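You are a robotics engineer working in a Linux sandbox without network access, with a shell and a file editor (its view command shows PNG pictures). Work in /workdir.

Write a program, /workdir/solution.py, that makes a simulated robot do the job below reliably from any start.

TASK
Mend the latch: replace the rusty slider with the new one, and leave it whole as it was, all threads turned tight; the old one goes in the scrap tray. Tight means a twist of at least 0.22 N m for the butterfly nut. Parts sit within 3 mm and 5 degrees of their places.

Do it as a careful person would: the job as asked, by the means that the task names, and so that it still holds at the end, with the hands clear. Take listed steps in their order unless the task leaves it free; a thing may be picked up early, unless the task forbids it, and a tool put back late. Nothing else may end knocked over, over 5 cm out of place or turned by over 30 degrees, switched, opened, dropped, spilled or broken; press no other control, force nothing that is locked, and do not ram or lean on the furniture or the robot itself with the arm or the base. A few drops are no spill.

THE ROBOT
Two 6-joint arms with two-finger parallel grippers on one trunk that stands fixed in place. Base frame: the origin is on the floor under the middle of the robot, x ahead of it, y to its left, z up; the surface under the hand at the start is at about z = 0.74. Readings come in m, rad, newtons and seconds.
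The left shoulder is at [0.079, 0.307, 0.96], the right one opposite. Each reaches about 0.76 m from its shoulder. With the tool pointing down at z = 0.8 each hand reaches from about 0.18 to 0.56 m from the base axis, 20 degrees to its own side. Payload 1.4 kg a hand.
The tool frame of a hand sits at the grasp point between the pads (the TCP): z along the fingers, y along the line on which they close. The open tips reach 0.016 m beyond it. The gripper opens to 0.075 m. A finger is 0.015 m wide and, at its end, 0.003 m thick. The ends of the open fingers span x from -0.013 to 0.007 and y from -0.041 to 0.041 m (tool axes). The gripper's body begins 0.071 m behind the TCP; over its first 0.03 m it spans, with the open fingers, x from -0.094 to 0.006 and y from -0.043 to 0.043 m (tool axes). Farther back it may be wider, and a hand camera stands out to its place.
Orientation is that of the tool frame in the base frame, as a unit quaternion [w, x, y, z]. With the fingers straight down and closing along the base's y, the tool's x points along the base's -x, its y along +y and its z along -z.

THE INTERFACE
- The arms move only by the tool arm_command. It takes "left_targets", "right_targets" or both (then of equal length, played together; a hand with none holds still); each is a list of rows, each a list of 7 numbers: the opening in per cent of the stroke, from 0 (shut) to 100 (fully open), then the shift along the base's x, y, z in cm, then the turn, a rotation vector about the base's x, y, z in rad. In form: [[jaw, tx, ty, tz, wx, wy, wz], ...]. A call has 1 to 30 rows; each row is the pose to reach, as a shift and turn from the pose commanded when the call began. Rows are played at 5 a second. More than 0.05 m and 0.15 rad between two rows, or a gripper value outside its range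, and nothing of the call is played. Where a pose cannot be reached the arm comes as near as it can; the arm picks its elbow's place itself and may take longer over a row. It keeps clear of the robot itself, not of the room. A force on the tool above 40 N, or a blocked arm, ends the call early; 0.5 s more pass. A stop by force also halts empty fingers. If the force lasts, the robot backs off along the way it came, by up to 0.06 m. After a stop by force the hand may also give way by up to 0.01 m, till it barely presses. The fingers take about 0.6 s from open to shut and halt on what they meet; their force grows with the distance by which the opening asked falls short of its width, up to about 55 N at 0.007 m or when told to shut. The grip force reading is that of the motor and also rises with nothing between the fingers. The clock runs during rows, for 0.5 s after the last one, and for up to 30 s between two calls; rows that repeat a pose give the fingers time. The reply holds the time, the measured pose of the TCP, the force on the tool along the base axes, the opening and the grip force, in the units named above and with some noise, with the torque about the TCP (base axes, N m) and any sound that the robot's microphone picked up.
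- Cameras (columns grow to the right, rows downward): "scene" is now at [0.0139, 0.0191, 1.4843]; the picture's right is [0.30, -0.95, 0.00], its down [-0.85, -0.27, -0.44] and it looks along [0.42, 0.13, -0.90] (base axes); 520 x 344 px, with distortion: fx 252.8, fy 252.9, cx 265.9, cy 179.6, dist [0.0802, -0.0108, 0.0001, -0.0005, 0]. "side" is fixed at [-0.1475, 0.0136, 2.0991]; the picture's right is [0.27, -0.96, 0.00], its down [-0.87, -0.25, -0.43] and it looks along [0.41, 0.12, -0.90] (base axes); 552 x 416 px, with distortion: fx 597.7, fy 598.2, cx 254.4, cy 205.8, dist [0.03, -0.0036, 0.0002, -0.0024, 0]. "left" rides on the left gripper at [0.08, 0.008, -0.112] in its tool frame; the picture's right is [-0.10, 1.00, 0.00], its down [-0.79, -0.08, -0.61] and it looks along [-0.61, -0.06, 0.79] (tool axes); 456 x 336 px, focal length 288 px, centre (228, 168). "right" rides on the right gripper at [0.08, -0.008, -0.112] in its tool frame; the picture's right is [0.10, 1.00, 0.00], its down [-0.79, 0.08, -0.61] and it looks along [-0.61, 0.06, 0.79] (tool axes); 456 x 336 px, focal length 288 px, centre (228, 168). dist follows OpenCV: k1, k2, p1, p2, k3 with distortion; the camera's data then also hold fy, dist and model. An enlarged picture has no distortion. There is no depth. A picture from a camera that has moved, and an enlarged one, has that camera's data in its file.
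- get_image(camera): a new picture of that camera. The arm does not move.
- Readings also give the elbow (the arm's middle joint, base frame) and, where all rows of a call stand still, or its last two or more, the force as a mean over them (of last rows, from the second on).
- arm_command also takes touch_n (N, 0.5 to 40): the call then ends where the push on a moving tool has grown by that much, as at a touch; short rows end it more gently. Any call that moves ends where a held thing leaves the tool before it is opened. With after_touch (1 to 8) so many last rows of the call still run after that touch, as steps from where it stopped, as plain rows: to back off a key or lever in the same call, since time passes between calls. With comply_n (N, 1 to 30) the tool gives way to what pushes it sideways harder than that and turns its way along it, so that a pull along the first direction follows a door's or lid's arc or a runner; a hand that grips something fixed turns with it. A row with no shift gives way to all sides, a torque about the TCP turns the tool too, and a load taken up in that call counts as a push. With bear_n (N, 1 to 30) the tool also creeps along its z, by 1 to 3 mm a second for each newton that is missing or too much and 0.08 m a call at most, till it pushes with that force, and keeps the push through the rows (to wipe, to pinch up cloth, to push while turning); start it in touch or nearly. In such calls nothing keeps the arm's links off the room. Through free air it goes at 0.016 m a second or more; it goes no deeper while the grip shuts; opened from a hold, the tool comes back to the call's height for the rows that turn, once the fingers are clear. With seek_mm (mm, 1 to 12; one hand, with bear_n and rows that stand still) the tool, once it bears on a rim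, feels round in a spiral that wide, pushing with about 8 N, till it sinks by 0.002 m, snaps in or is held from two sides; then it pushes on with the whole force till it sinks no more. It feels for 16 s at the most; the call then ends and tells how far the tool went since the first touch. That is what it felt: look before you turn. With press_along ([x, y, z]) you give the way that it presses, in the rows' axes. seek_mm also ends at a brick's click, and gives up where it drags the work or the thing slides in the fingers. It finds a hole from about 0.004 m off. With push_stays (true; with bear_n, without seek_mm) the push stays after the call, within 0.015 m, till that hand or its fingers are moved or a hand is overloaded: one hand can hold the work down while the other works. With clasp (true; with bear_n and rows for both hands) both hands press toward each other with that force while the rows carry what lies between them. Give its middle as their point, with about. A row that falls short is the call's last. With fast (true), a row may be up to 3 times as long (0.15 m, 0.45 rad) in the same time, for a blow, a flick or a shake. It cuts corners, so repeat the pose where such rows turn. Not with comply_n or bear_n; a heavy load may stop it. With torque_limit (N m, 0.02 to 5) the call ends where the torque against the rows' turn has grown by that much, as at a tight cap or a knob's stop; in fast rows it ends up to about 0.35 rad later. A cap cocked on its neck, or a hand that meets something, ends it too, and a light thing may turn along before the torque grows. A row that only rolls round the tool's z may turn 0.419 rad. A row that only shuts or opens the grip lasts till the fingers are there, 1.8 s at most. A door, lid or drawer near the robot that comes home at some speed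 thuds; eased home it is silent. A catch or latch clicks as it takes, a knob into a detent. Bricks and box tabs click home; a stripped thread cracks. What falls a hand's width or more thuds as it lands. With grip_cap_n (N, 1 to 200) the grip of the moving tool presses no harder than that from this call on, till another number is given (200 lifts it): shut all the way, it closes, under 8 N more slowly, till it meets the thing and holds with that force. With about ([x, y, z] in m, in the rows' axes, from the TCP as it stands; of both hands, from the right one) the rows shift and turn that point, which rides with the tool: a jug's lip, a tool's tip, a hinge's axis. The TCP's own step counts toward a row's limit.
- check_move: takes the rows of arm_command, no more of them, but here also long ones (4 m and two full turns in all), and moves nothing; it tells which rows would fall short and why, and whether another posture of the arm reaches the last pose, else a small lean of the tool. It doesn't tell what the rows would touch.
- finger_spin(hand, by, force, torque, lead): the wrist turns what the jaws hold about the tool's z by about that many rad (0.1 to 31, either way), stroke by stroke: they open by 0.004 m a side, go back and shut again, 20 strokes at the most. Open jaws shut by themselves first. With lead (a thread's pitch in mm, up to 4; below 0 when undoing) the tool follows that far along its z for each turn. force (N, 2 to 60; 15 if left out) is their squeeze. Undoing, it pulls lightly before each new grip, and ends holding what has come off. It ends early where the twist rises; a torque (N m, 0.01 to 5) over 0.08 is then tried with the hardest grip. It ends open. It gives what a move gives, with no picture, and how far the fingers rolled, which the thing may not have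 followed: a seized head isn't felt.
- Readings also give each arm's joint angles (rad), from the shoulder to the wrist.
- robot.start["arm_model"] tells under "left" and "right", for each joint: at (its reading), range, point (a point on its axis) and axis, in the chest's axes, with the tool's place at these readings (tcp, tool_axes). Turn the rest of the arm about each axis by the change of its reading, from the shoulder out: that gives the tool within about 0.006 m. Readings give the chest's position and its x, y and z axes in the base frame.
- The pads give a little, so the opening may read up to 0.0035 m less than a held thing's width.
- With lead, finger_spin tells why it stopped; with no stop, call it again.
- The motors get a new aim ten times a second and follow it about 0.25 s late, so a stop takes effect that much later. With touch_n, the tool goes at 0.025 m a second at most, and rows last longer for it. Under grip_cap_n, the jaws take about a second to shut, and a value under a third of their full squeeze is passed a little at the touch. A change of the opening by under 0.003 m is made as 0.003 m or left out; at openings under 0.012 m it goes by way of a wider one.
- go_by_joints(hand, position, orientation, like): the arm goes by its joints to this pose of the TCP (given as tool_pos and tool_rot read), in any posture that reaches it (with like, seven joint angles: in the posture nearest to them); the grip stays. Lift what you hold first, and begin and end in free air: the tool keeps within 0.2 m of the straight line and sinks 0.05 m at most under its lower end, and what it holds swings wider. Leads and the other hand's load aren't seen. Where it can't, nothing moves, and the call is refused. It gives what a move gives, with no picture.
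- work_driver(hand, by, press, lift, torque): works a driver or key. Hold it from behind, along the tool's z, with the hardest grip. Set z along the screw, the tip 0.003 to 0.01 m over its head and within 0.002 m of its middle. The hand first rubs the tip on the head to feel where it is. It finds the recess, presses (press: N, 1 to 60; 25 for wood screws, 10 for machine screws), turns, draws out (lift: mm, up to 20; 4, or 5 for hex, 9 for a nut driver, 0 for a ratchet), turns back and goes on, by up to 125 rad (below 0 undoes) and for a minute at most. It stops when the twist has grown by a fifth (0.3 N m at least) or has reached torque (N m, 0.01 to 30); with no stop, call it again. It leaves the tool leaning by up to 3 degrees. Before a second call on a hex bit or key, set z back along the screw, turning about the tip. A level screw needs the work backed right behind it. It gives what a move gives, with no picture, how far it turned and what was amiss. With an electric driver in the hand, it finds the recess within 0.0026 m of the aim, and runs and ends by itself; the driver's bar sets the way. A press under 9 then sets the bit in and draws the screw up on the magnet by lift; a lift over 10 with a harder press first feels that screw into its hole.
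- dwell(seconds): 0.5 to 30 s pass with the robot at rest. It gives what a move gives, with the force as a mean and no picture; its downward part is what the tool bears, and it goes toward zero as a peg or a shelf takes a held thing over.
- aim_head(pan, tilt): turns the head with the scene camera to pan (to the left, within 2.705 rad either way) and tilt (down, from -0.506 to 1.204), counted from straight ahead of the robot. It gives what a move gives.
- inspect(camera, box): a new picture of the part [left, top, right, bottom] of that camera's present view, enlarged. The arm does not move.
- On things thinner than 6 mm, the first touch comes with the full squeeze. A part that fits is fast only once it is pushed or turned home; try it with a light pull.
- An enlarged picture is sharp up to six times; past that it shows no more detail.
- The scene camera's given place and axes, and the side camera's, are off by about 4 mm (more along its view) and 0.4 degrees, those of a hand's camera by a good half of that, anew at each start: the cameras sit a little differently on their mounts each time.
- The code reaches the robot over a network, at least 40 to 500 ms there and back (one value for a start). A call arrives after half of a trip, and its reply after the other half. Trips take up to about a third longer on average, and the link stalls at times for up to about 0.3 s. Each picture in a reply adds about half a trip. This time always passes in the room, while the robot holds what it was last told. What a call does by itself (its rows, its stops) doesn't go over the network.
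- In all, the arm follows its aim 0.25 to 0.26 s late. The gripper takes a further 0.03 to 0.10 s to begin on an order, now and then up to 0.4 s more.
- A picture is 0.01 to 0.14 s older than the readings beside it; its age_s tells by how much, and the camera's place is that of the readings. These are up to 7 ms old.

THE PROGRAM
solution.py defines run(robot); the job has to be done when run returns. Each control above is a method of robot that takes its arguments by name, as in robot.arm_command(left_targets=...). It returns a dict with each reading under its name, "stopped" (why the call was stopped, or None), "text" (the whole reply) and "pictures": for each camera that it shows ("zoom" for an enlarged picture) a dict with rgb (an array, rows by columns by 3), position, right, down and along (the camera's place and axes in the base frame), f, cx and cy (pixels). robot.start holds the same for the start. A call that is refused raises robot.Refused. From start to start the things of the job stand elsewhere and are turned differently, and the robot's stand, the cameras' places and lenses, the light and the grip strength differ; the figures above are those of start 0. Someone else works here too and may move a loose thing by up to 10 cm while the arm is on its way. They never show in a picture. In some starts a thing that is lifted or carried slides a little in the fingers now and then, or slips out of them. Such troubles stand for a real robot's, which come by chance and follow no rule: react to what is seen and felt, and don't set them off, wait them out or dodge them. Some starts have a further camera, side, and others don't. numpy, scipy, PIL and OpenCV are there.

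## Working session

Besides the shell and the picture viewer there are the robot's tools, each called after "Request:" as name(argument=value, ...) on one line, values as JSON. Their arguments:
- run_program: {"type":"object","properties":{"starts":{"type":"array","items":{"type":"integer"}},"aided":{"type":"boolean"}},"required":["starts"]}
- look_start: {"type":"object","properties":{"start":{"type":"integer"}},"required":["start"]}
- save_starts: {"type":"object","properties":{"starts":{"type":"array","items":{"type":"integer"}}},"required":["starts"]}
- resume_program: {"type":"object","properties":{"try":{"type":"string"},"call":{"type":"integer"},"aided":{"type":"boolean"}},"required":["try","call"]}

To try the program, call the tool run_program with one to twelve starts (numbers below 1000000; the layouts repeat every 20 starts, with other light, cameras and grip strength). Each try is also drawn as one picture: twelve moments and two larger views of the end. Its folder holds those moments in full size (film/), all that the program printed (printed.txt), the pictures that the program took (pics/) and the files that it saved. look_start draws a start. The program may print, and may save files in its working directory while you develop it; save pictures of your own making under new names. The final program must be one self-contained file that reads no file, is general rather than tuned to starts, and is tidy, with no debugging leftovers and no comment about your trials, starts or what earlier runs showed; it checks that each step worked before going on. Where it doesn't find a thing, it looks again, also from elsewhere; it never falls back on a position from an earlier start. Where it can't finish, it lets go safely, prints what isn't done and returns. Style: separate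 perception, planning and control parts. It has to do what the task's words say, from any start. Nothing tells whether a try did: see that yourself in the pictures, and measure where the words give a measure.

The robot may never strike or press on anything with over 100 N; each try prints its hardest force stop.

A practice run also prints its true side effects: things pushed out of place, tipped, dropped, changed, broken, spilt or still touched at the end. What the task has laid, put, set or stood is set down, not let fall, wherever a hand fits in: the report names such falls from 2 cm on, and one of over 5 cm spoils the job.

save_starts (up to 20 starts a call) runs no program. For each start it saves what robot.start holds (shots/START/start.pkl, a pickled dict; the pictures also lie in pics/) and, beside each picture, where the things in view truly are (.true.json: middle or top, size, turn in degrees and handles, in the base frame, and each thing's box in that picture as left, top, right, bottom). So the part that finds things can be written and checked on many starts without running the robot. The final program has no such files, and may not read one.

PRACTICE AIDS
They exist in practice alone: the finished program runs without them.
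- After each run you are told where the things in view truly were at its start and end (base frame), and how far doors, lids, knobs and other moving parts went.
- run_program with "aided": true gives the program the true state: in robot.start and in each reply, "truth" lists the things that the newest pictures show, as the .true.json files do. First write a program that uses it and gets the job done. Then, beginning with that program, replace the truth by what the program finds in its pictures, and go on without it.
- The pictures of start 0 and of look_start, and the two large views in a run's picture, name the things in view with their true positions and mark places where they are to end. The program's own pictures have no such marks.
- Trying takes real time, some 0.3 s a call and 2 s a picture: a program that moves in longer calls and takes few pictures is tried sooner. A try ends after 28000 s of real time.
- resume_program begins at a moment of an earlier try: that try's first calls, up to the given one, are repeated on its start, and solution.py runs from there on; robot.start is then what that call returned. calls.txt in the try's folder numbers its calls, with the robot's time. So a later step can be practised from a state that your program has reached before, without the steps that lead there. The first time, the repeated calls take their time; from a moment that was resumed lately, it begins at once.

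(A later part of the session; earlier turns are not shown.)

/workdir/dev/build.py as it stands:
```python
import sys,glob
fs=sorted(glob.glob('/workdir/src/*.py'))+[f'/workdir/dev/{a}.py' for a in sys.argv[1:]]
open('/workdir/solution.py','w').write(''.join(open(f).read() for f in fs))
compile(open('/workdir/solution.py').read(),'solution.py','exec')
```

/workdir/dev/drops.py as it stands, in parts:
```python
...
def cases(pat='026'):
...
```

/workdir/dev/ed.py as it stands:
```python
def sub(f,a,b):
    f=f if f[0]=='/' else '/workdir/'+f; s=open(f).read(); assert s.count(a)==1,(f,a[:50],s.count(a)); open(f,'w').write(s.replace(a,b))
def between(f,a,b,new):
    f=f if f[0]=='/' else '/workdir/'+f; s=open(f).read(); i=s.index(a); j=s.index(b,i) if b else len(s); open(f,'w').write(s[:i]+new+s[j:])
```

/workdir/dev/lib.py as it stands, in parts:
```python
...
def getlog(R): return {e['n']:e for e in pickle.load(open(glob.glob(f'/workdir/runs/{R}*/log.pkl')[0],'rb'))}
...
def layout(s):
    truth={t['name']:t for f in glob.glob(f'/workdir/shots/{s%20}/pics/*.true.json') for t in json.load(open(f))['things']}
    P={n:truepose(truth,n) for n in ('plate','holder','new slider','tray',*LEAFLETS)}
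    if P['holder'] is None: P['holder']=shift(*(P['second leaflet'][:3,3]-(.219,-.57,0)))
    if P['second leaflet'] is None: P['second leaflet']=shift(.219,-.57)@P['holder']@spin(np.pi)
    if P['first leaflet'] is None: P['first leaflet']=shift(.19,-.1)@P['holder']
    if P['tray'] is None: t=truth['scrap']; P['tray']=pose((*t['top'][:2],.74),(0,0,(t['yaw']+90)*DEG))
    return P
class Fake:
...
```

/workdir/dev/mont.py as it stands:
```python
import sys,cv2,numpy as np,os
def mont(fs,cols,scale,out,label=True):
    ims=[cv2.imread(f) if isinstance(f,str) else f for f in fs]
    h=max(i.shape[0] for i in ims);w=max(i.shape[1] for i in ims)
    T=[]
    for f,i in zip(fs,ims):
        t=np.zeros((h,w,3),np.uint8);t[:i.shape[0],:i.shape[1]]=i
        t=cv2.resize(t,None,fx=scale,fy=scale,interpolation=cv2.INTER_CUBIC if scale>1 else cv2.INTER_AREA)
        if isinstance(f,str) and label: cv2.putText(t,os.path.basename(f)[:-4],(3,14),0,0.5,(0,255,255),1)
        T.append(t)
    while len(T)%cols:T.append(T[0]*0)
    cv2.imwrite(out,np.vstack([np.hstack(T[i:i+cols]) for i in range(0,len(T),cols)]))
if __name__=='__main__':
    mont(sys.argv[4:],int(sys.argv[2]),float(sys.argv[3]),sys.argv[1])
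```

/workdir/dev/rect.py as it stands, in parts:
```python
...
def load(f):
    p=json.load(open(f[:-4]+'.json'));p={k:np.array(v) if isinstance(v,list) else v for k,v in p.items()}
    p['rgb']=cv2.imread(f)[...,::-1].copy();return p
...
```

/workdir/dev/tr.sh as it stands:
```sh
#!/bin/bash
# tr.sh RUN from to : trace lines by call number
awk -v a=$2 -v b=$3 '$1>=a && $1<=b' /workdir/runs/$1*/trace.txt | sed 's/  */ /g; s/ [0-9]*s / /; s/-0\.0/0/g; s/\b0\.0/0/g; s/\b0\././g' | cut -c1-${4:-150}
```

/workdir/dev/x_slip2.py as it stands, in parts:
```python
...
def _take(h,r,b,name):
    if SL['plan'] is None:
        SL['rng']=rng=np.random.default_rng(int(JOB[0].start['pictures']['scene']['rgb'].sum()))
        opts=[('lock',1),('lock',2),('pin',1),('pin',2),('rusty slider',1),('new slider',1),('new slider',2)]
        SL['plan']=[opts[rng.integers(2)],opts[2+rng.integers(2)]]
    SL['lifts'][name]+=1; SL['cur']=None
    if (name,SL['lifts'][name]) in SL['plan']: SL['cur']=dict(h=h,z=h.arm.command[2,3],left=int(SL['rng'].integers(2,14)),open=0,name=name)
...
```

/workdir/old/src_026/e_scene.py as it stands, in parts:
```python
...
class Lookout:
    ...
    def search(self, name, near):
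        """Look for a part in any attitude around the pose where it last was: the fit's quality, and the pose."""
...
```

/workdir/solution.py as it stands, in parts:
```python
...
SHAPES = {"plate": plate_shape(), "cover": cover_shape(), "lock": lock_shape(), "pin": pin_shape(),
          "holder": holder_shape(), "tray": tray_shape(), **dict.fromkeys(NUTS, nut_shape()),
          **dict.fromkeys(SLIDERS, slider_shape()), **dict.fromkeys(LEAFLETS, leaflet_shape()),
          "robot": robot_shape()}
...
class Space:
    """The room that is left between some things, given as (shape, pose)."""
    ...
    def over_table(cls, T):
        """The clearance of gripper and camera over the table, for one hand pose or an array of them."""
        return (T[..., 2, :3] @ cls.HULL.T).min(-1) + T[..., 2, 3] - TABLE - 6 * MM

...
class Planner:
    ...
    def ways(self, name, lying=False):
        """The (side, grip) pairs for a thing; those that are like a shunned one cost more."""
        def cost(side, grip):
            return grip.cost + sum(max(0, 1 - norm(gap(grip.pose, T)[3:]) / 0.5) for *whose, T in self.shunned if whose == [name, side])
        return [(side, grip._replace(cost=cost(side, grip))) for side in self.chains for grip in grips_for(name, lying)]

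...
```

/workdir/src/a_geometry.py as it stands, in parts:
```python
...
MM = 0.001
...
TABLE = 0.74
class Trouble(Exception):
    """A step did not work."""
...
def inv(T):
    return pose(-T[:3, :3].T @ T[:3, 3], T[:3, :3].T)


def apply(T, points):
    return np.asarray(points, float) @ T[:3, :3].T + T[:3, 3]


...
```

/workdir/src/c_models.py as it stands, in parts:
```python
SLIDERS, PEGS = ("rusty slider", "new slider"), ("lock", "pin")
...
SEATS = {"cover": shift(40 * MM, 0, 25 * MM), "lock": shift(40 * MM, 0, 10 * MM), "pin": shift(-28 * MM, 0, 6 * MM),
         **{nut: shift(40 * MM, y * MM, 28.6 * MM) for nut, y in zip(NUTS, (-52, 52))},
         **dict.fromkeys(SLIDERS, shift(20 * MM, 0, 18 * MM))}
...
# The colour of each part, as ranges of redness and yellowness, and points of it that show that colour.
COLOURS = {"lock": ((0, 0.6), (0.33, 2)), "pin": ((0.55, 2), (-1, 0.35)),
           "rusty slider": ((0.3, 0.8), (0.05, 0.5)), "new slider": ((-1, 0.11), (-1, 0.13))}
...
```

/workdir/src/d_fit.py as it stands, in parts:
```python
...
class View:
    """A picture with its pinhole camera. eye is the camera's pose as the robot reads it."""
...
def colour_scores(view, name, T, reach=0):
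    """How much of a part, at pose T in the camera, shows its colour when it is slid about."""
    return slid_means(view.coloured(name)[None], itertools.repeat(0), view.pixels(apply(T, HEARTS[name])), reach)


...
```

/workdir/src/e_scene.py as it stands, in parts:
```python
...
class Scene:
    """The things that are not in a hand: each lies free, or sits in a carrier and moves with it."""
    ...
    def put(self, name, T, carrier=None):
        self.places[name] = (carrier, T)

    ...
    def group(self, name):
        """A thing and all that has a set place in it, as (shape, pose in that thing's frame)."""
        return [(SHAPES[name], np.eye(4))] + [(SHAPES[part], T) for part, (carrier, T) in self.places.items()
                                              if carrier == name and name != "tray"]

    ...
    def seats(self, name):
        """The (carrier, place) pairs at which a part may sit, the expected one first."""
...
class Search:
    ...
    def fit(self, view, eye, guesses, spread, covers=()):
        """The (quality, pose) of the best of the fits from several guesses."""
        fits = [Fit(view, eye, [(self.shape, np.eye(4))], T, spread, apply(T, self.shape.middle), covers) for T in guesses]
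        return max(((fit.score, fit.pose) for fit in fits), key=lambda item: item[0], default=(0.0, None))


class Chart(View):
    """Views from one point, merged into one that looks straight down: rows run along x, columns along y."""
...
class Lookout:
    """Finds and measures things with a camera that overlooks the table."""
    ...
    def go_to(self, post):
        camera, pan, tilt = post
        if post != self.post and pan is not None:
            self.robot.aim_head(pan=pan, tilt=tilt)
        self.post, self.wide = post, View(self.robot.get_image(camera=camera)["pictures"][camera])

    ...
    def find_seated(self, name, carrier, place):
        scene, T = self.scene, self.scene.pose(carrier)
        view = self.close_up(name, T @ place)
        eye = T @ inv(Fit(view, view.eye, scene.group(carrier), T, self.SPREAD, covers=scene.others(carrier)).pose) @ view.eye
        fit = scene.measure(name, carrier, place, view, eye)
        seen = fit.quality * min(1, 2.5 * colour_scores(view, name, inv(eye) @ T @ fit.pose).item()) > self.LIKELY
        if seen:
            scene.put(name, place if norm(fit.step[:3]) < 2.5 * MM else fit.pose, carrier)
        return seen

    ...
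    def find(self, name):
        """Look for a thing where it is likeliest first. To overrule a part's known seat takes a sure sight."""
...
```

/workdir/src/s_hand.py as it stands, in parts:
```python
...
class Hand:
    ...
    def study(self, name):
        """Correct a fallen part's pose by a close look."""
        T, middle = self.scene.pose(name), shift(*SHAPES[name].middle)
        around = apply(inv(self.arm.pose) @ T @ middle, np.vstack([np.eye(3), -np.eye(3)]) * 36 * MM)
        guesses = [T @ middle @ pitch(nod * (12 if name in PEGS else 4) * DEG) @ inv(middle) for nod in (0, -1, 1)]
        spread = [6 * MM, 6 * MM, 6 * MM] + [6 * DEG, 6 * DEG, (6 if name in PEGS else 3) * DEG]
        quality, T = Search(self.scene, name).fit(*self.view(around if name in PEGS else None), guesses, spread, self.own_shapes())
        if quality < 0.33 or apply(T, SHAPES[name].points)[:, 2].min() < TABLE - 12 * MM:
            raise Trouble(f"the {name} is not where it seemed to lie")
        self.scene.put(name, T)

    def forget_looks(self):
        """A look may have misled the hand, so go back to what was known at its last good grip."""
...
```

View /workdir/v/a.png

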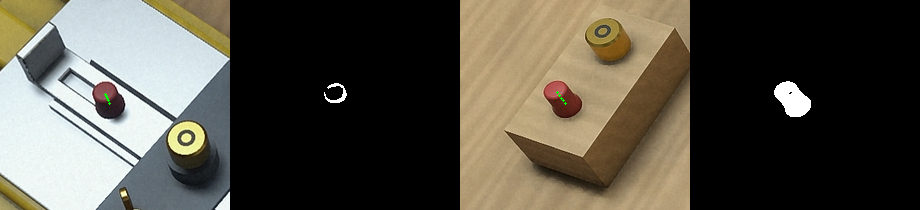

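```bash
cd /workdir/dev; grep -h -B1 "seated pin .* col0.00" ../runs/02[789]_*/trace.txt ../runs/03[12]_*/trace.txt | grep -A1 "q0.5"; cat > t.py <<'EOF'
from ed import *
sub('src/e_scene.py','''        seen = fit.quality * min(1, 2.5 * colour_scores(view, name, inv(eye) @ T @ fit.pose).item()) > self.LIKELY
''','''        seen = fit.score > self.LIKELY and (name in PEGS or colour_scores(view, name, inv(eye) @ T @ fit.pose).item() > 0.4)
''')
sub('src/c_models.py','"pin": ((0.55, 2), (-1, 0.35))','"pin": ((0.42, 2), (-1, 0.3))')
EOF
python3 t.py; python3 - <<'EOF'
import re,glob
from collections import Counter
C=Counter()
for f in sorted(glob.glob('../runs/02[789]_*/trace.txt')+glob.glob('../runs/03[12]_*/trace.txt')):
    L=open(f).read().split('\n')
    for a,b in zip(L,L[1:]):
        m=re.search(r' seated (\w+) slider (\w+) (\w+) col(\S+)',b)
        if m:
            q,w=map(float,re.search(r'q(\S+) w(\S+)',a).groups()); c=float(m.group(4))
            if min(q,1.6*w)>.3 or m.group(3)=='True': C[(m.group(1),m.group(2),m.group(3)[0],int(min(q,1.6*w)*10),min(int(c*10),6))]+=1
print(*['%s/%s/%s s%d c%d:%d;'%(*k,v) for k,v in sorted(C.items())])
EOF
P=$(python3 -c "
import pickle
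print(*[k for k,c in enumerate(pickle.load(open('/tmp/cases.pkl','rb'))) if c['name']=='pin'])"); python3 srch.py $P
```

```text
306 787s   fit measure pin q0.58 w0.50 n59 [0.4 -0.2 -9.3][0.0 0.1 0.0]
306 787s  seated pin plate False col0.00
new/plate/T s6 c6:35; new/plate/T s7 c6:43; rusty/plate/T s3 c6:1; rusty/plate/T s6 c4:1; rusty/plate/T s6 c5:9; rusty/plate/T s6 c6:14; rusty/plate/T s7 c6:61; rusty/tray/T s0 c6:1; rusty/tray/T s1 c6:6; rusty/tray/T s2 c6:4; rusty/tray/T s3 c6:16; rusty/tray/T s4 c6:5; rusty/tray/T s5 c6:12; rusty/tray/T s6 c6:24; rusty/tray/T s7 c6:29;
1 pin  53 31 17 38 25 [ 2 -2  0] 85/95 12+0s
5 pin  52 24 26 32 23 [-9  6  9] 33/32 8+0s
9 pin  40 22 64 16 26 [-1  4  0] 53/53 8+0s
13 pin  68 29 24 27 27 [-15   8   1] 1/0 8+0s
17 pin holder [1 1 0] 0/0 1+0s
20 pin  67 37 27 31 19 [ 1  2 -1] 1/0 9+0s
24 pin  26 54 16 17 43 [ 0 -1  0] 77/73 9+0s
27 pin  68 20 18 27 26 [7 9 1] 0/0 9+0s
30 pin holder [-1  1  0] 0/0 1+0s
34 pin  61 28 30 [ 5 10  0] 118/119 7+0s
```

```bash
cd /workdir/dev; cat > t.py <<'EOF'
from lib import *
cv2.setNumThreads(1)
Q=[]
_m=Scene.measure
def m(s,*a,**k): f=_m(s,*a,**k); Q.append('%.0f/%.0f'%(100*f.quality,100*f.weakest)); return f
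Scene.measure=m
for d in sorted(glob.glob('/workdir/runs/%s_*/log.pkl'%sys.argv[1])):
    R=d.split('/')[-2]; L=getlog(R)
    first=max(n for n,e in L.items() if e['kw'].get('camera')=='scene' and 'box' not in e['kw'])
    g=[f['guess'] for n,e in L.items() if n>first for f in e.get('fits',[]) if f['who']=='measure' and abs(f['guess'][2,3]-.004)<.0015]
    if not g: continue
    sc=Scene(); lk=Lookout(Fake(R,first),sc); lk.go_to(lk.posts[0]); lk.chart=Chart([View(e['pic']) for e in lk.robot.L[:7]])
    sc.put('rusty slider',g[0],'tray'); sc.put('new slider',SEATS['new slider'],'plate'); lk.find('plate'); lk.find('tray'); Q.clear()
    ok=[any(lk.find_seated(n,*s) for s in sc.seats(n)) for n in (*SLIDERS,*PEGS)]
    print(R[-3:],all(ok),*Q,end=' | ',flush=True)
EOF
(python3 t.py 027 > /tmp/a.txt &) ; python3 t.py 029; sleep 5; echo; cat /tmp/a.txt
```

```text
121 True 54/29 70/58 76/75 57/45 | 122 True 49/8 75/63 69/57 76/74 64/55 | 123 True 68/39 70/60 76/75 69/58 | 125 True 73/63 67/50 77/73 64/53 | 127 True 72/60 71/58 78/75 70/62 | 129 True 53/26 68/41 70/58 80/79 64/53 | 132 True 53/26 68/40 69/54 75/72 64/53 | 134 True 67/41 69/61 74/71 72/65 | 135 True 64/43 73/64 78/77 65/52 | 136 True 69/45 71/63 76/73 67/56 | 137 True 64/40 70/59 75/71 64/57 | 139 True 63/41 70/61 77/75 60/49 | 
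t80 True 46/25 64/44 70/58 75/73 68/59 | t82 True 71/62 70/59 74/71 66/58 | t84 True 72/58 69/57 75/75 65/54 | t86 True 62/42 69/53 73/70 58/48 | t87 True 70/67 70/59 78/75 64/53 | t88 True 48/14 67/44 70/62 73/68 70/63 | t90 True 69/56 70/60 74/70 69/61 | t91 True 68/57 70/60 75/73 63/55 | t93 True 70/55 68/55 76/73 64/58 | t94 False 5/2 5/4 33/17 8/4 8/4 6/2 7/1 7/1 1/1 | 
```

```bash
cd /workdir; dev/tr.sh 032_start157 38 165 135 | grep "MOVE\|TROUBLE\|fallen\|jaw 0\|centre_on\|heard"
```

```text
39 TROUBLE the lock has slipped from the fingers
65 fallen lock True [440.1 242.2 771.7] [ 102.9 28.2 -115.3] [('lock', [.414, .226, .775], -58.0, 83)]
66 MOVE lock left w16/180/75 None [325 363 748] 100
72 centre_on z30 off [2.8 -1.2 1.3][-.4 -.7 -.1] F [0 0 1] w26.0
73 centre_on z30 off [3.1 -1.6 .8][-.2 -.7 0] F [-1 -0 -0] w25.9
74 jaw 0 -> 14.9
77 !! arm_command ['heard: thud', 'stopped in row 24 (left hand): the held thing left the tool; the commanded pose is now the measured 
77 TROUBLE the left arm stopped in row 24 (left hand): the held thing left the tool; the commanded pose is now the measured one
106 fallen lock True [320.4 353.1 747.1] [-72.9 46.8 97.5] [('lock', [.308, .374, .751], -179.0, 83)]
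107 MOVE lock left w24/0/-40 holder [26 0 5] 0
112 centre_on z9 off [2.2 .6 9.3][-.7 -.9 .2] F [-1 0 5] w33.9
113 centre_on z9 off [3.2 .6 8.8][-.5 -1.3 .1] F [-1 -1 4] w33.9
113 TROUBLE the fingers do not get round the lock
141 fallen lock True [320.4 351.8 747.6] [-78. 52.8 88. ] [('lock', [.308, .374, .751], -179.0, 83)]
142 MOVE lock left w24/0/-55 holder [26 0 5] 0
147 centre_on z9 off [.1 .2 -.4][0 .2 0] F [-1 -0 -1] w34.0
148 jaw 0 -> 23.0
164 MOVED [('lock', [.515, .53, .772], -9.0, 0)]
164 MOVE pin left w15/0/0 holder [-26 0 21] -75
```

```bash
cd /workdir/dev; cat > t.py <<'EOF'
from ed import *
sub('src/s_hand.py','''        if quality < 0.33 or apply(T, SHAPES[name].points)[:, 2].min() < TABLE - 12 * MM:
            raise Trouble(f"the {name} is not where it seemed to lie")
''','''        if quality < 0.33 or apply(T, SHAPES[name].points)[:, 2].min() < TABLE - 12 * MM:
            raise Trouble(f"the {name} is not where it seemed to lie")
        if Space.over_table(T @ self.grip.pose) < -5 * MM:
            raise Trouble(f"the {name} lies too flat for this grip")
''')
s=open('/workdir/src/a_geometry.py').read()
open('/workdir/src/a_geometry.py','w').write('''"""Mends the latch: the rusty slider is replaced by the new one and goes into the scrap tray.

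Lock and stop pin are stood in the holder, the sliders are changed under the cover, the pin goes back in,
both butterfly nuts are turned tight, and the lock goes in last.

Perception fits the known shapes of the things to the edges in the pictures.
Planning chooses hands, grips, resting places and clear ways.
Control moves the soft arms by sight and feel, checks each step, and after a trouble looks at everything anew.
"""

'''+s)
EOF
python3 t.py; cd ..; python3 dev/build.py; python3 - <<'EOF'
import ast,re,builtins
from collections import Counter
s=open('solution.py').read(); t=ast.parse(s)
loads=Counter()
for n in ast.walk(t):
    if isinstance(n,ast.Name) and isinstance(n.ctx,ast.Load): loads[n.id]+=1
    if isinstance(n,ast.Attribute) and isinstance(n.ctx,ast.Load): loads[n.attr]+=1
un=set()
for n in ast.walk(t):
    nm=n.name if isinstance(n,(ast.FunctionDef,ast.ClassDef)) else n.id if isinstance(n,ast.Name) and isinstance(n.ctx,ast.Store) else n.attr if isinstance(n,ast.Attribute) and isinstance(n.ctx,ast.Store) else None
    if nm and not loads[nm]: un.add(nm)
print('unused',un)
for f in ast.walk(t):
    if isinstance(f,ast.FunctionDef):
        L={n.id for n in ast.walk(f) if isinstance(n,ast.Name) and isinstance(n.ctx,ast.Load)}
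        S={n.id for n in ast.walk(f) if isinstance(n,ast.Name) and isinstance(n.ctx,ast.Store)}|{a.arg for a in f.args.args}
        u=S-L-{'_','self','cls'}
        if u: print(f.name,u)
import symtable
top=symtable.symtable(s,'s','exec'); G={x.get_name() for x in top.get_symbols() if x.is_assigned() or x.is_imported()}|set(dir(builtins))
def walk(tb):
    for x in tb.get_symbols():
        if x.is_global() and x.get_name() not in G: print('undefined',tb.get_name(),x.get_name())
    for c in tb.get_children(): walk(c)
walk(top)
L=s.split('\n'); print(len(L),Counter(min(len(l)//10*10,150) for l in L if len(l)>120))
for i,l in enumerate(L):
    if len(l)>132: print(i+1,len(l),l.strip())
EOF
```

```text
unused {'_', 'rays'}
2030 Counter({120: 27, 130: 16, 140: 5, 150: 1})
636 142 seats += [(carrier, places[name] @ shift(z=z)) for z in (0, 12 * MM) for carrier, places in (("plate", SEATS), ("holder", HOLES))]
686 139 _, pixels, normals = outline_in(view, inv(eye) @ T, *visible_edges(view, [(self.shape, np.eye(4))], inv(eye) @ T, spacing=4.0))
687 137 scores = edge_scores(view, pixels, normals, reach) * np.minimum(1, 1.5 * colour_scores(view, self.name, inv(eye) @ T, reach))
836 136 if quality > least and (name not in SLIDERS or Space(scene.others(name)).around_thing(name, shift(z=3 * MM) @ T) > -2 * MM):
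884 145 return (name in SLIDERS and self.find_on_table(name, self.SURE if scene.carrier(name) else self.LIKELY)) or self.find_fallen(name, least)
1111 136 for level, radius, swing in sorted(itertools.product((0, 0.1, 0.125, 0.16, 0.21), (0.6, 0.44, 0.38, 0.32, 0.26), (False, True)),
1143 136 return [Grip(shift(*(middle + UP * min(abs(lean), 40) / 12) * MM) @ spin(turn * DEG) @ pitch(lean * DEG) @ shift(z=-depth * MM),
1189 136 return grip.cost + sum(max(0, 1 - norm(gap(grip.pose, T)[3:]) / 0.5) for *whose, T in self.shunned if whose == [name, side])
1213 150 return self.free_spots(name, np.arange(0.2, 0.62, 0.02 * step), np.arange(-0.36, 0.76, 0.015 * step), np.arange(0, 360, 10 * step) * DEG, lie)
1259 142 groups = [goals[:1] if held else [Spot(*self.scene.places[name])], goals, self.rests(name, lying) if lying or name in SLIDERS else []]
1313 134 swept = np.vstack([apply(T, np.vstack([fingers, SHAPES[name].points])) for T in self.poses(name, Spot("plate", SEATS[name]))])
1487 136 seen = self.camera.locate(view, arm.pose, scene.group(name), scene.pose(name), wide, self.own_shapes() + scene.others(name))
1543 143 legs = Space(self.scene.others()).route(arm.chain, arm.pose, target, max(arm.jaw, arm.width if self.load else 0), self.load, self.hold)
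1707 140 spiral = [shift(r * np.cos(r / (0.16 * MM)), r * np.sin(r / (0.16 * MM)), -0.5 * MM) for r in np.arange(inner, outer, 0.1 * MM)]
```

```bash
cd /workdir; rm -rf old/src_033pre; cp -r src old/src_033pre; awk 'length>120 && length<=132 {print FILENAME":"$0}' src/*.py | sed 's/^src\/\(.\)[a-z_]*.py:/\1:/'
```

```text
d:        self.hue = cv2.GaussianBlur(np.dstack([np.log((r + 4) / (g + 4)), 0.7 * np.log((g + 4) / (b + 4))]), (0, 0), 0.7)
e:        ray, points = unit(apply(T, self.shape.middle) - eye[:3, 3]), apply(T, np.vstack([self.shape.points, np.zeros(3)]))
e:            for v, u in np.argwhere((scores >= cv2.dilate(scores, np.ones((21, 21)))) & (scores > max(0.25, 0.6 * scores.max()))):
e:        fits = [Fit(view, eye, [(self.shape, np.eye(4))], T, spread, apply(T, self.shape.middle), covers) for T in guesses]
e:        now, then = (np.log(cv2.GaussianBlur(chart.rgb.astype(np.float32), (0, 0), 1) + 20) for chart in (self, earlier))
e:            met[int(abs(tangents[i, 1]) < 0.7)].append(maps.take((self.bins(-dx, dy) * self.height + rows) * self.width + columns))
e:        fit = max((Fit(view, view.eye, self.scene.group(name), guess @ spin(turn), self.SPREAD, covers=self.scene.others(name))
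e:        eye = T @ inv(Fit(view, view.eye, scene.group(carrier), T, self.SPREAD, covers=scene.others(carrier)).pose) @ view.eye
e:        seen = fit.score > self.LIKELY and (name in PEGS or colour_scores(view, name, inv(eye) @ T @ fit.pose).item() > 0.4)
e:                guesses = search.guesses(view, view.eye, search.attitudes(guess), apply(guess, search.shape.middle), 18 * MM)
e:            self.chart = Chart([self.wide] + [self.zoom((x, y, TABLE), 0.2) for x in (0.58, 0.32) for y in (-0.18, 0.58, 0.2)])
f:            spread = [2 * MM * doubt, 0.7 * MM, 2 * MM * doubt, 1 * DEG, (2.5 if name in PEGS else 1) * DEG * doubt, 1 * DEG]
f:            fit = Fit(view, self.mount, [(SHAPES[name], np.eye(4))], hold, spread, UP * 6 * MM, [(gripper_shape(width), np.eye(4))])
m:        bend = np.arccos(np.clip((abs(span) ** 2 - self.upper ** 2 - self.fore ** 2) / (2 * self.upper * self.fore), -1, 1))
n:        points += itertools.product(*(np.linspace(a, b, int((b - a) / spacing) + 2) for a, b in ((x0, x1), (y0, y1))), [z])
n:    BODY = np.vstack([lattice((68, -7, 94, -48, 48), (100, -7, 94, -62, 62), (130, 9, 79, -35, 35), (160, 9, 79, -35, 35)),
n:            return min(self.around_hand(chain, T, opening), self.over_table(T), self.around_thing(load, T @ hold) if load else 1)
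n:                worst = min(worst, clearance(T) - min(18 * MM, *(gap_there + 0.3 * norm(T[:3, 3] - at) for at, gap_there in ends)))
o:        return family((-102, 0, 23), 10, (90, -90), 6, 26) + family((-7, 0, 7), 6.2, (0, 180), 30, 48, (0, -15, 15, -30), 2.0)
o:            for grip in family((0, 0, height), width / 5, [turn], width, width + 10, sign * np.arange(-20, 146, 5), cost)]
o:        self.chosen, self.shunned = [], []  # the last choice, and those that led to trouble, as (thing, side, grip's pose)
o:        return [Spot(None, pose((x[i, 0], y[i, 0], TABLE), (0, 0, yaw[i, 0])) @ lie, max(0, 1.6 - margin[i] / (20 * MM)))
o:        return np.where(room > 0.09 + 6 * spare, (np.maximum(0.32 - room, 0) / 0.14) ** 2, np.inf) + self.narrowness(height)
o:        """How narrowly hand and thing pass the other things at a spot. Round a fallen part the fingers may brush them."""
o:        lying = name in PEGS and (tilt_of(held[1].pose) > 45 * DEG if held else tilt_of(self.scene.pose(name)) > 12 * DEG)
o:            return [Spot(carrier, shift(0, y * MM, 4 * MM) @ spin((way + turn) * DEG) @ shift(5 * MM), abs(y) / 20 + abs(turn) / 10)
o:        return [Spot(carrier, place @ spin(turn * DEG), 20.0 * (carrier == "plate" and turn > 0)) for turn in range(0, 360, 15)]
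r:        self.play([nudged(command, wiggle * size * (-1) ** i) for i, (command, size) in enumerate(zip(commands, sizes))])
s:        quality, T = Search(self.scene, name).fit(*self.view(around if name in PEGS else None), guesses, spread, self.own_shapes())
s:        """The hand's aim that puts the load at a pose, where a point of it presses down and is urged along its x and y."""
s:            pressing = [self.carrying(step @ shift(z=rim) @ T, press) for step in (*spiral, shift(z=-0.5 * MM), shift(z=-5 * MM))]
s:        self.arm.glide(self.carrying(seat @ shift(end), press, (max(0, -end - 50 * MM) * 0.8, 0, 0), (urge, 0)), pace=4 * MM)
s:        """Lower the held slider between the rails with one edge first, urge that edge against its rail, and lay it flat."""
s:        arm.glide(self.carrying(canted(side, 6, 2.5), 1.5, nose), self.carrying(canted(side, 0, 2), 1.5, nose, (0, -side * urge)),
t:                + step(carrier("rusty slider") != "tray", "scrapping the rusty slider", self.put_into, "tray", "rusty slider")
```

```bash
cd /workdir; wc -l src/*.py solution.py; awk 'length>120' src/*.py | wc -l; grep -n "def rays" -A8 src/d_fit.py; grep -n "rays" src/*.py dev/*.py
```

```text
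   103 src/a_geometry.py
   102 src/b_shapes.py
   123 src/c_models.py
   249 src/d_fit.py
   328 src/e_scene.py
    50 src/f_handcam.py
    85 src/m_chain.py
    88 src/n_space.py
   195 src/o_plan.py
   116 src/r_arm.py
   402 src/s_hand.py
   188 src/t_job.py
  2029 solution.py
  4058 total
49
37:    def rays(self, pixels):
38-        flat = (np.asarray(pixels, float) - (self.cx, self.cy)) / self.f
39-        return np.concatenate([flat, np.ones_like(flat[..., :1])], axis=-1)
40-
41-    def shows(self, pixels, border=2):
42-        u, v = np.rint(pixels).astype(int).T
43-        inside = (u >= border) & (u < self.width - border) & (v >= border) & (v < self.height - border)
44-        return inside & ~self.blind[v.clip(0, self.height - 1), u.clip(0, self.width - 1)]
45-
src/d_fit.py:37:    def rays(self, pixels):
dev/ba.py:51:            a=unit(view.rays(pix.mean(0)));b=unit(view.rays(pix.mean(0)+(u-reach,v-reach)))
dev/lib.py:44:        g=np.stack(np.meshgrid(np.arange(w.width),np.arange(w.height)),-1); r=View(p).rays(g); im=np.zeros((w.height,w.width,3),'u1')
```

```bash
cd /workdir; cat dev/build.py; cat dev/ed.py; cat dev/lib.py; cat dev/mock.py
```

```text
import sys,glob
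fs=sorted(glob.glob('/workdir/src/*.py'))+[f'/workdir/dev/{a}.py' for a in sys.argv[1:]]
open('/workdir/solution.py','w').write(''.join(open(f).read() for f in fs))
compile(open('/workdir/solution.py').read(),'solution.py','exec')
def sub(f,a,b):
    f=f if f[0]=='/' else '/workdir/'+f; s=open(f).read(); assert s.count(a)==1,(f,a[:50],s.count(a)); open(f,'w').write(s.replace(a,b))
def between(f,a,b,new):
    f=f if f[0]=='/' else '/workdir/'+f; s=open(f).read(); i=s.index(a); j=s.index(b,i) if b else len(s); open(f,'w').write(s[:i]+new+s[j:])
import sys,glob,json,pickle,time
for f in sorted(glob.glob('/workdir/src/*.py')): exec(compile(open(f).read(),f,'exec'))
exec(open('/workdir/dev/x_base.py').read())
from rect import load
from mont import mont
def getlog(R): return {e['n']:e for e in pickle.load(open(glob.glob(f'/workdir/runs/{R}*/log.pkl')[0],'rb'))}
def match(view,T,pts,tan,sig):
    seen,pix,nrm=outline_in(view,T,pts,tan)
    off,cl=view.edges_across(pix,nrm,max(2,round(2.5*sig)))
    w=cl*np.exp(-.5*(off/sig)**2)
    k=w.argmax(1);i=np.arange(len(k))
    r=off[i,k];wt=w[i,k]**2/(w.sum(1)+0.05)
    n3=np.c_[nrm,-(nrm*seen[:,:2]).sum(1)/seen[:,2]]*view.f/seen[:,2:]
    return r,wt,n3,seen
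def draw(view,parts,T,s=2,covers=(),im=None,gamma=1):
    if im is None:
        im=cv2.resize(view.rgb[...,::-1],None,fx=s,fy=s,interpolation=cv2.INTER_CUBIC);im=(255*(im/255.)**gamma).astype('u1')
    pts,tan=visible_edges(view,parts,T,covers)
    if len(pts)==0: return im
    r,wt,_,_=match(view,T,pts,tan,1)
    for (u,v),w in zip(view.pixels(apply(T,pts)),wt):
        cv2.circle(im,(int((u+.5)*s),int((v+.5)*s)),1 if s>1.2 else 0,(0,255,0) if w>.3 else (255,0,255),-1)
    return im
def drawfit(f,s=1.5,**k): return draw(f.view,f.parts,f.to_camera@f.pose,s,f.covers,**k)
def layout(s):
    truth={t['name']:t for f in glob.glob(f'/workdir/shots/{s%20}/pics/*.true.json') for t in json.load(open(f))['things']}
    P={n:truepose(truth,n) for n in ('plate','holder','new slider','tray',*LEAFLETS)}
    if P['holder'] is None: P['holder']=shift(*(P['second leaflet'][:3,3]-(.219,-.57,0)))
    if P['second leaflet'] is None: P['second leaflet']=shift(.219,-.57)@P['holder']@spin(np.pi)
    if P['first leaflet'] is None: P['first leaflet']=shift(.19,-.1)@P['holder']
    if P['tray'] is None: t=truth['scrap']; P['tray']=pose((*t['top'][:2],.74),(0,0,(t['yaw']+90)*DEG))
    return P
class Fake:
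    "serves the head pictures of a logged survey"
    def __init__(s,R,first=0):
        s.L=[e for e in getlog(R).values() if e['kw'].get('camera')=='scene' and e['n']>=first]; s.start={'pictures':{'scene':0}}; s.n=0
        k=[i for i,e in enumerate(s.L) if 'box' not in e['kw']]+[len(s.L)]; s.L=s.L[k[0]:k[1]]
    def aim_head(s,**k): pass
    def get_image(s,camera): return {'pictures':{'scene':s.L[0]['pic']}}
    def inspect(s,camera,box):
        e=min(s.L[1:],key=lambda e:np.abs(np.array(e['kw']['box'])-box).sum()); b=e['kw']['box']
        if np.abs(np.array(b)-box).max()<.08*(b[3]-b[1]): return {'pictures':{'zoom':e['pic']}}
        w=View(s.L[0]['pic']); k=w.width/(box[2]-box[0]); p=dict(e['pic']); p.update(f=w.f*k,cx=(w.cx-box[0])*k,cy=(w.cy-box[1])*k)
        g=np.stack(np.meshgrid(np.arange(w.width),np.arange(w.height)),-1); r=View(p).rays(g); im=np.zeros((w.height,w.width,3),'u1')
        for v in sorted((View(e['pic']) for e in s.L),key=lambda v:v.f):
            px=v.pixels(r).astype('f4'); m=v.shows(px.reshape(-1,2)).reshape(im.shape[:2]); im[m]=cv2.remap(v.rgb,px,None,cv2.INTER_CUBIC)[m]
        p['rgb']=im; return {'pictures':{'zoom':p}}
"kinematic mock: exercises the control and planning code with perception stubbed"
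from plan_t import *
class Refused(Exception): pass
class Mock:
    Refused=Refused
    def __init__(s,lay,events=None):
        s.start=st; s.true=mkscene(layout(lay)); s.n=0; s.t=0; s.held={}; s.events=events or (lambda s:None)
        s.T={k:pose(st[k+'_tool_pos'],Rotation.from_quat(np.roll(st[k+'_tool_rot'],-1)).as_matrix()) for k in('left','right')}; s.cmd=dict(s.T); s.w=dict(left=.075,right=.075); s.tw=0
    def arm_command(s,**k):
        (key,rows),=k.items(); side=key.split('_')[0]; R=np.array(rows); s.n+=1; s.t+=.2*len(R)+.8; text=''
        d=np.diff(np.vstack([np.zeros(7),R]),axis=0)
        if len(R)>30 or np.linalg.norm(d[:,1:4],axis=1).max()>5 or max(norm(gap(pose(turn=a),pose(turn=b))[3:]) for a,b in zip(np.vstack([np.zeros(3),R[:,4:]]),R[:,4:]))>.15: print('REFUSED'); raise Refused('row')
        old=s.T[side]; s.cmd[side]=s.T[side]=nudged(s.cmd[side],np.r_[R[-1,1:4]/100,R[-1,4:]]); H=s.T[side]@TOOL_TO_HAND; jaw=R[-1,0]*.00075; tr=s.true
        if side in s.held:
            n,h=s.held[side]; low=apply(H@h,np.vstack(SHAPES[n].corners))[:,2].min()
            if low<TABLE: s.T[side]=shift(z=TABLE-low)@s.T[side]; H=s.T[side]@TOOL_TO_HAND
            if n in NUTS: s.tw-=gap(old,s.T[side])[5]
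            if n in PEGS: text='heard: snap'
            if jaw>0: tr.put(n,H@h); del s.held[side]; s.tw=0
        if side not in s.held:
            if jaw==0 and s.w[side]>0:
                d,n,w=min((norm(gap(tr.pose(n)@g.pose,H)*[1,1,1,.02,.02,.02]),n,g.width) for n in (*SLIDERS,*PEGS,*NUTS,'holder') if tr.knows(n) for g in grips_for(n)+grips_for(n,True))
                if d<.008: s.held[side]=(n,inv(H)@tr.pose(n)); tr.take(n); jaw=w
            s.w[side]=jaw
        s.events(s)
        r=dict(text=text,stopped=None)
        for k,T in s.T.items(): r.update({k+'_tool_pos':T[:3,3],k+'_tool_rot':np.roll(Rotation.from_matrix(T[:3,:3]).as_quat(),1),k+'_width':s.w[k],k+'_ft_force':np.zeros(3),k+'_ft_torque':[0,0,s.tw]})
        return r
exec(open('/workdir/dev/mock_stubs.py').read())
_mv=Job.move
def mv(s,n,side,g,sp): print(f"{n[:3]}:{side[0]}{gname(g)}>{sp.carrier or ''}",end=' ',flush=True); return _mv(s,n,side,g,sp)
Job.move=mv
if __name__=='__main__':
    for lay in sys.argv[1:]:
        m=Mock(int(lay)); print(lay,end=' '); t=time.time(); run(m); print('   ',m.n,'moves %.0fs'%m.t,'cpu %.0fs'%(time.time()-t))
```

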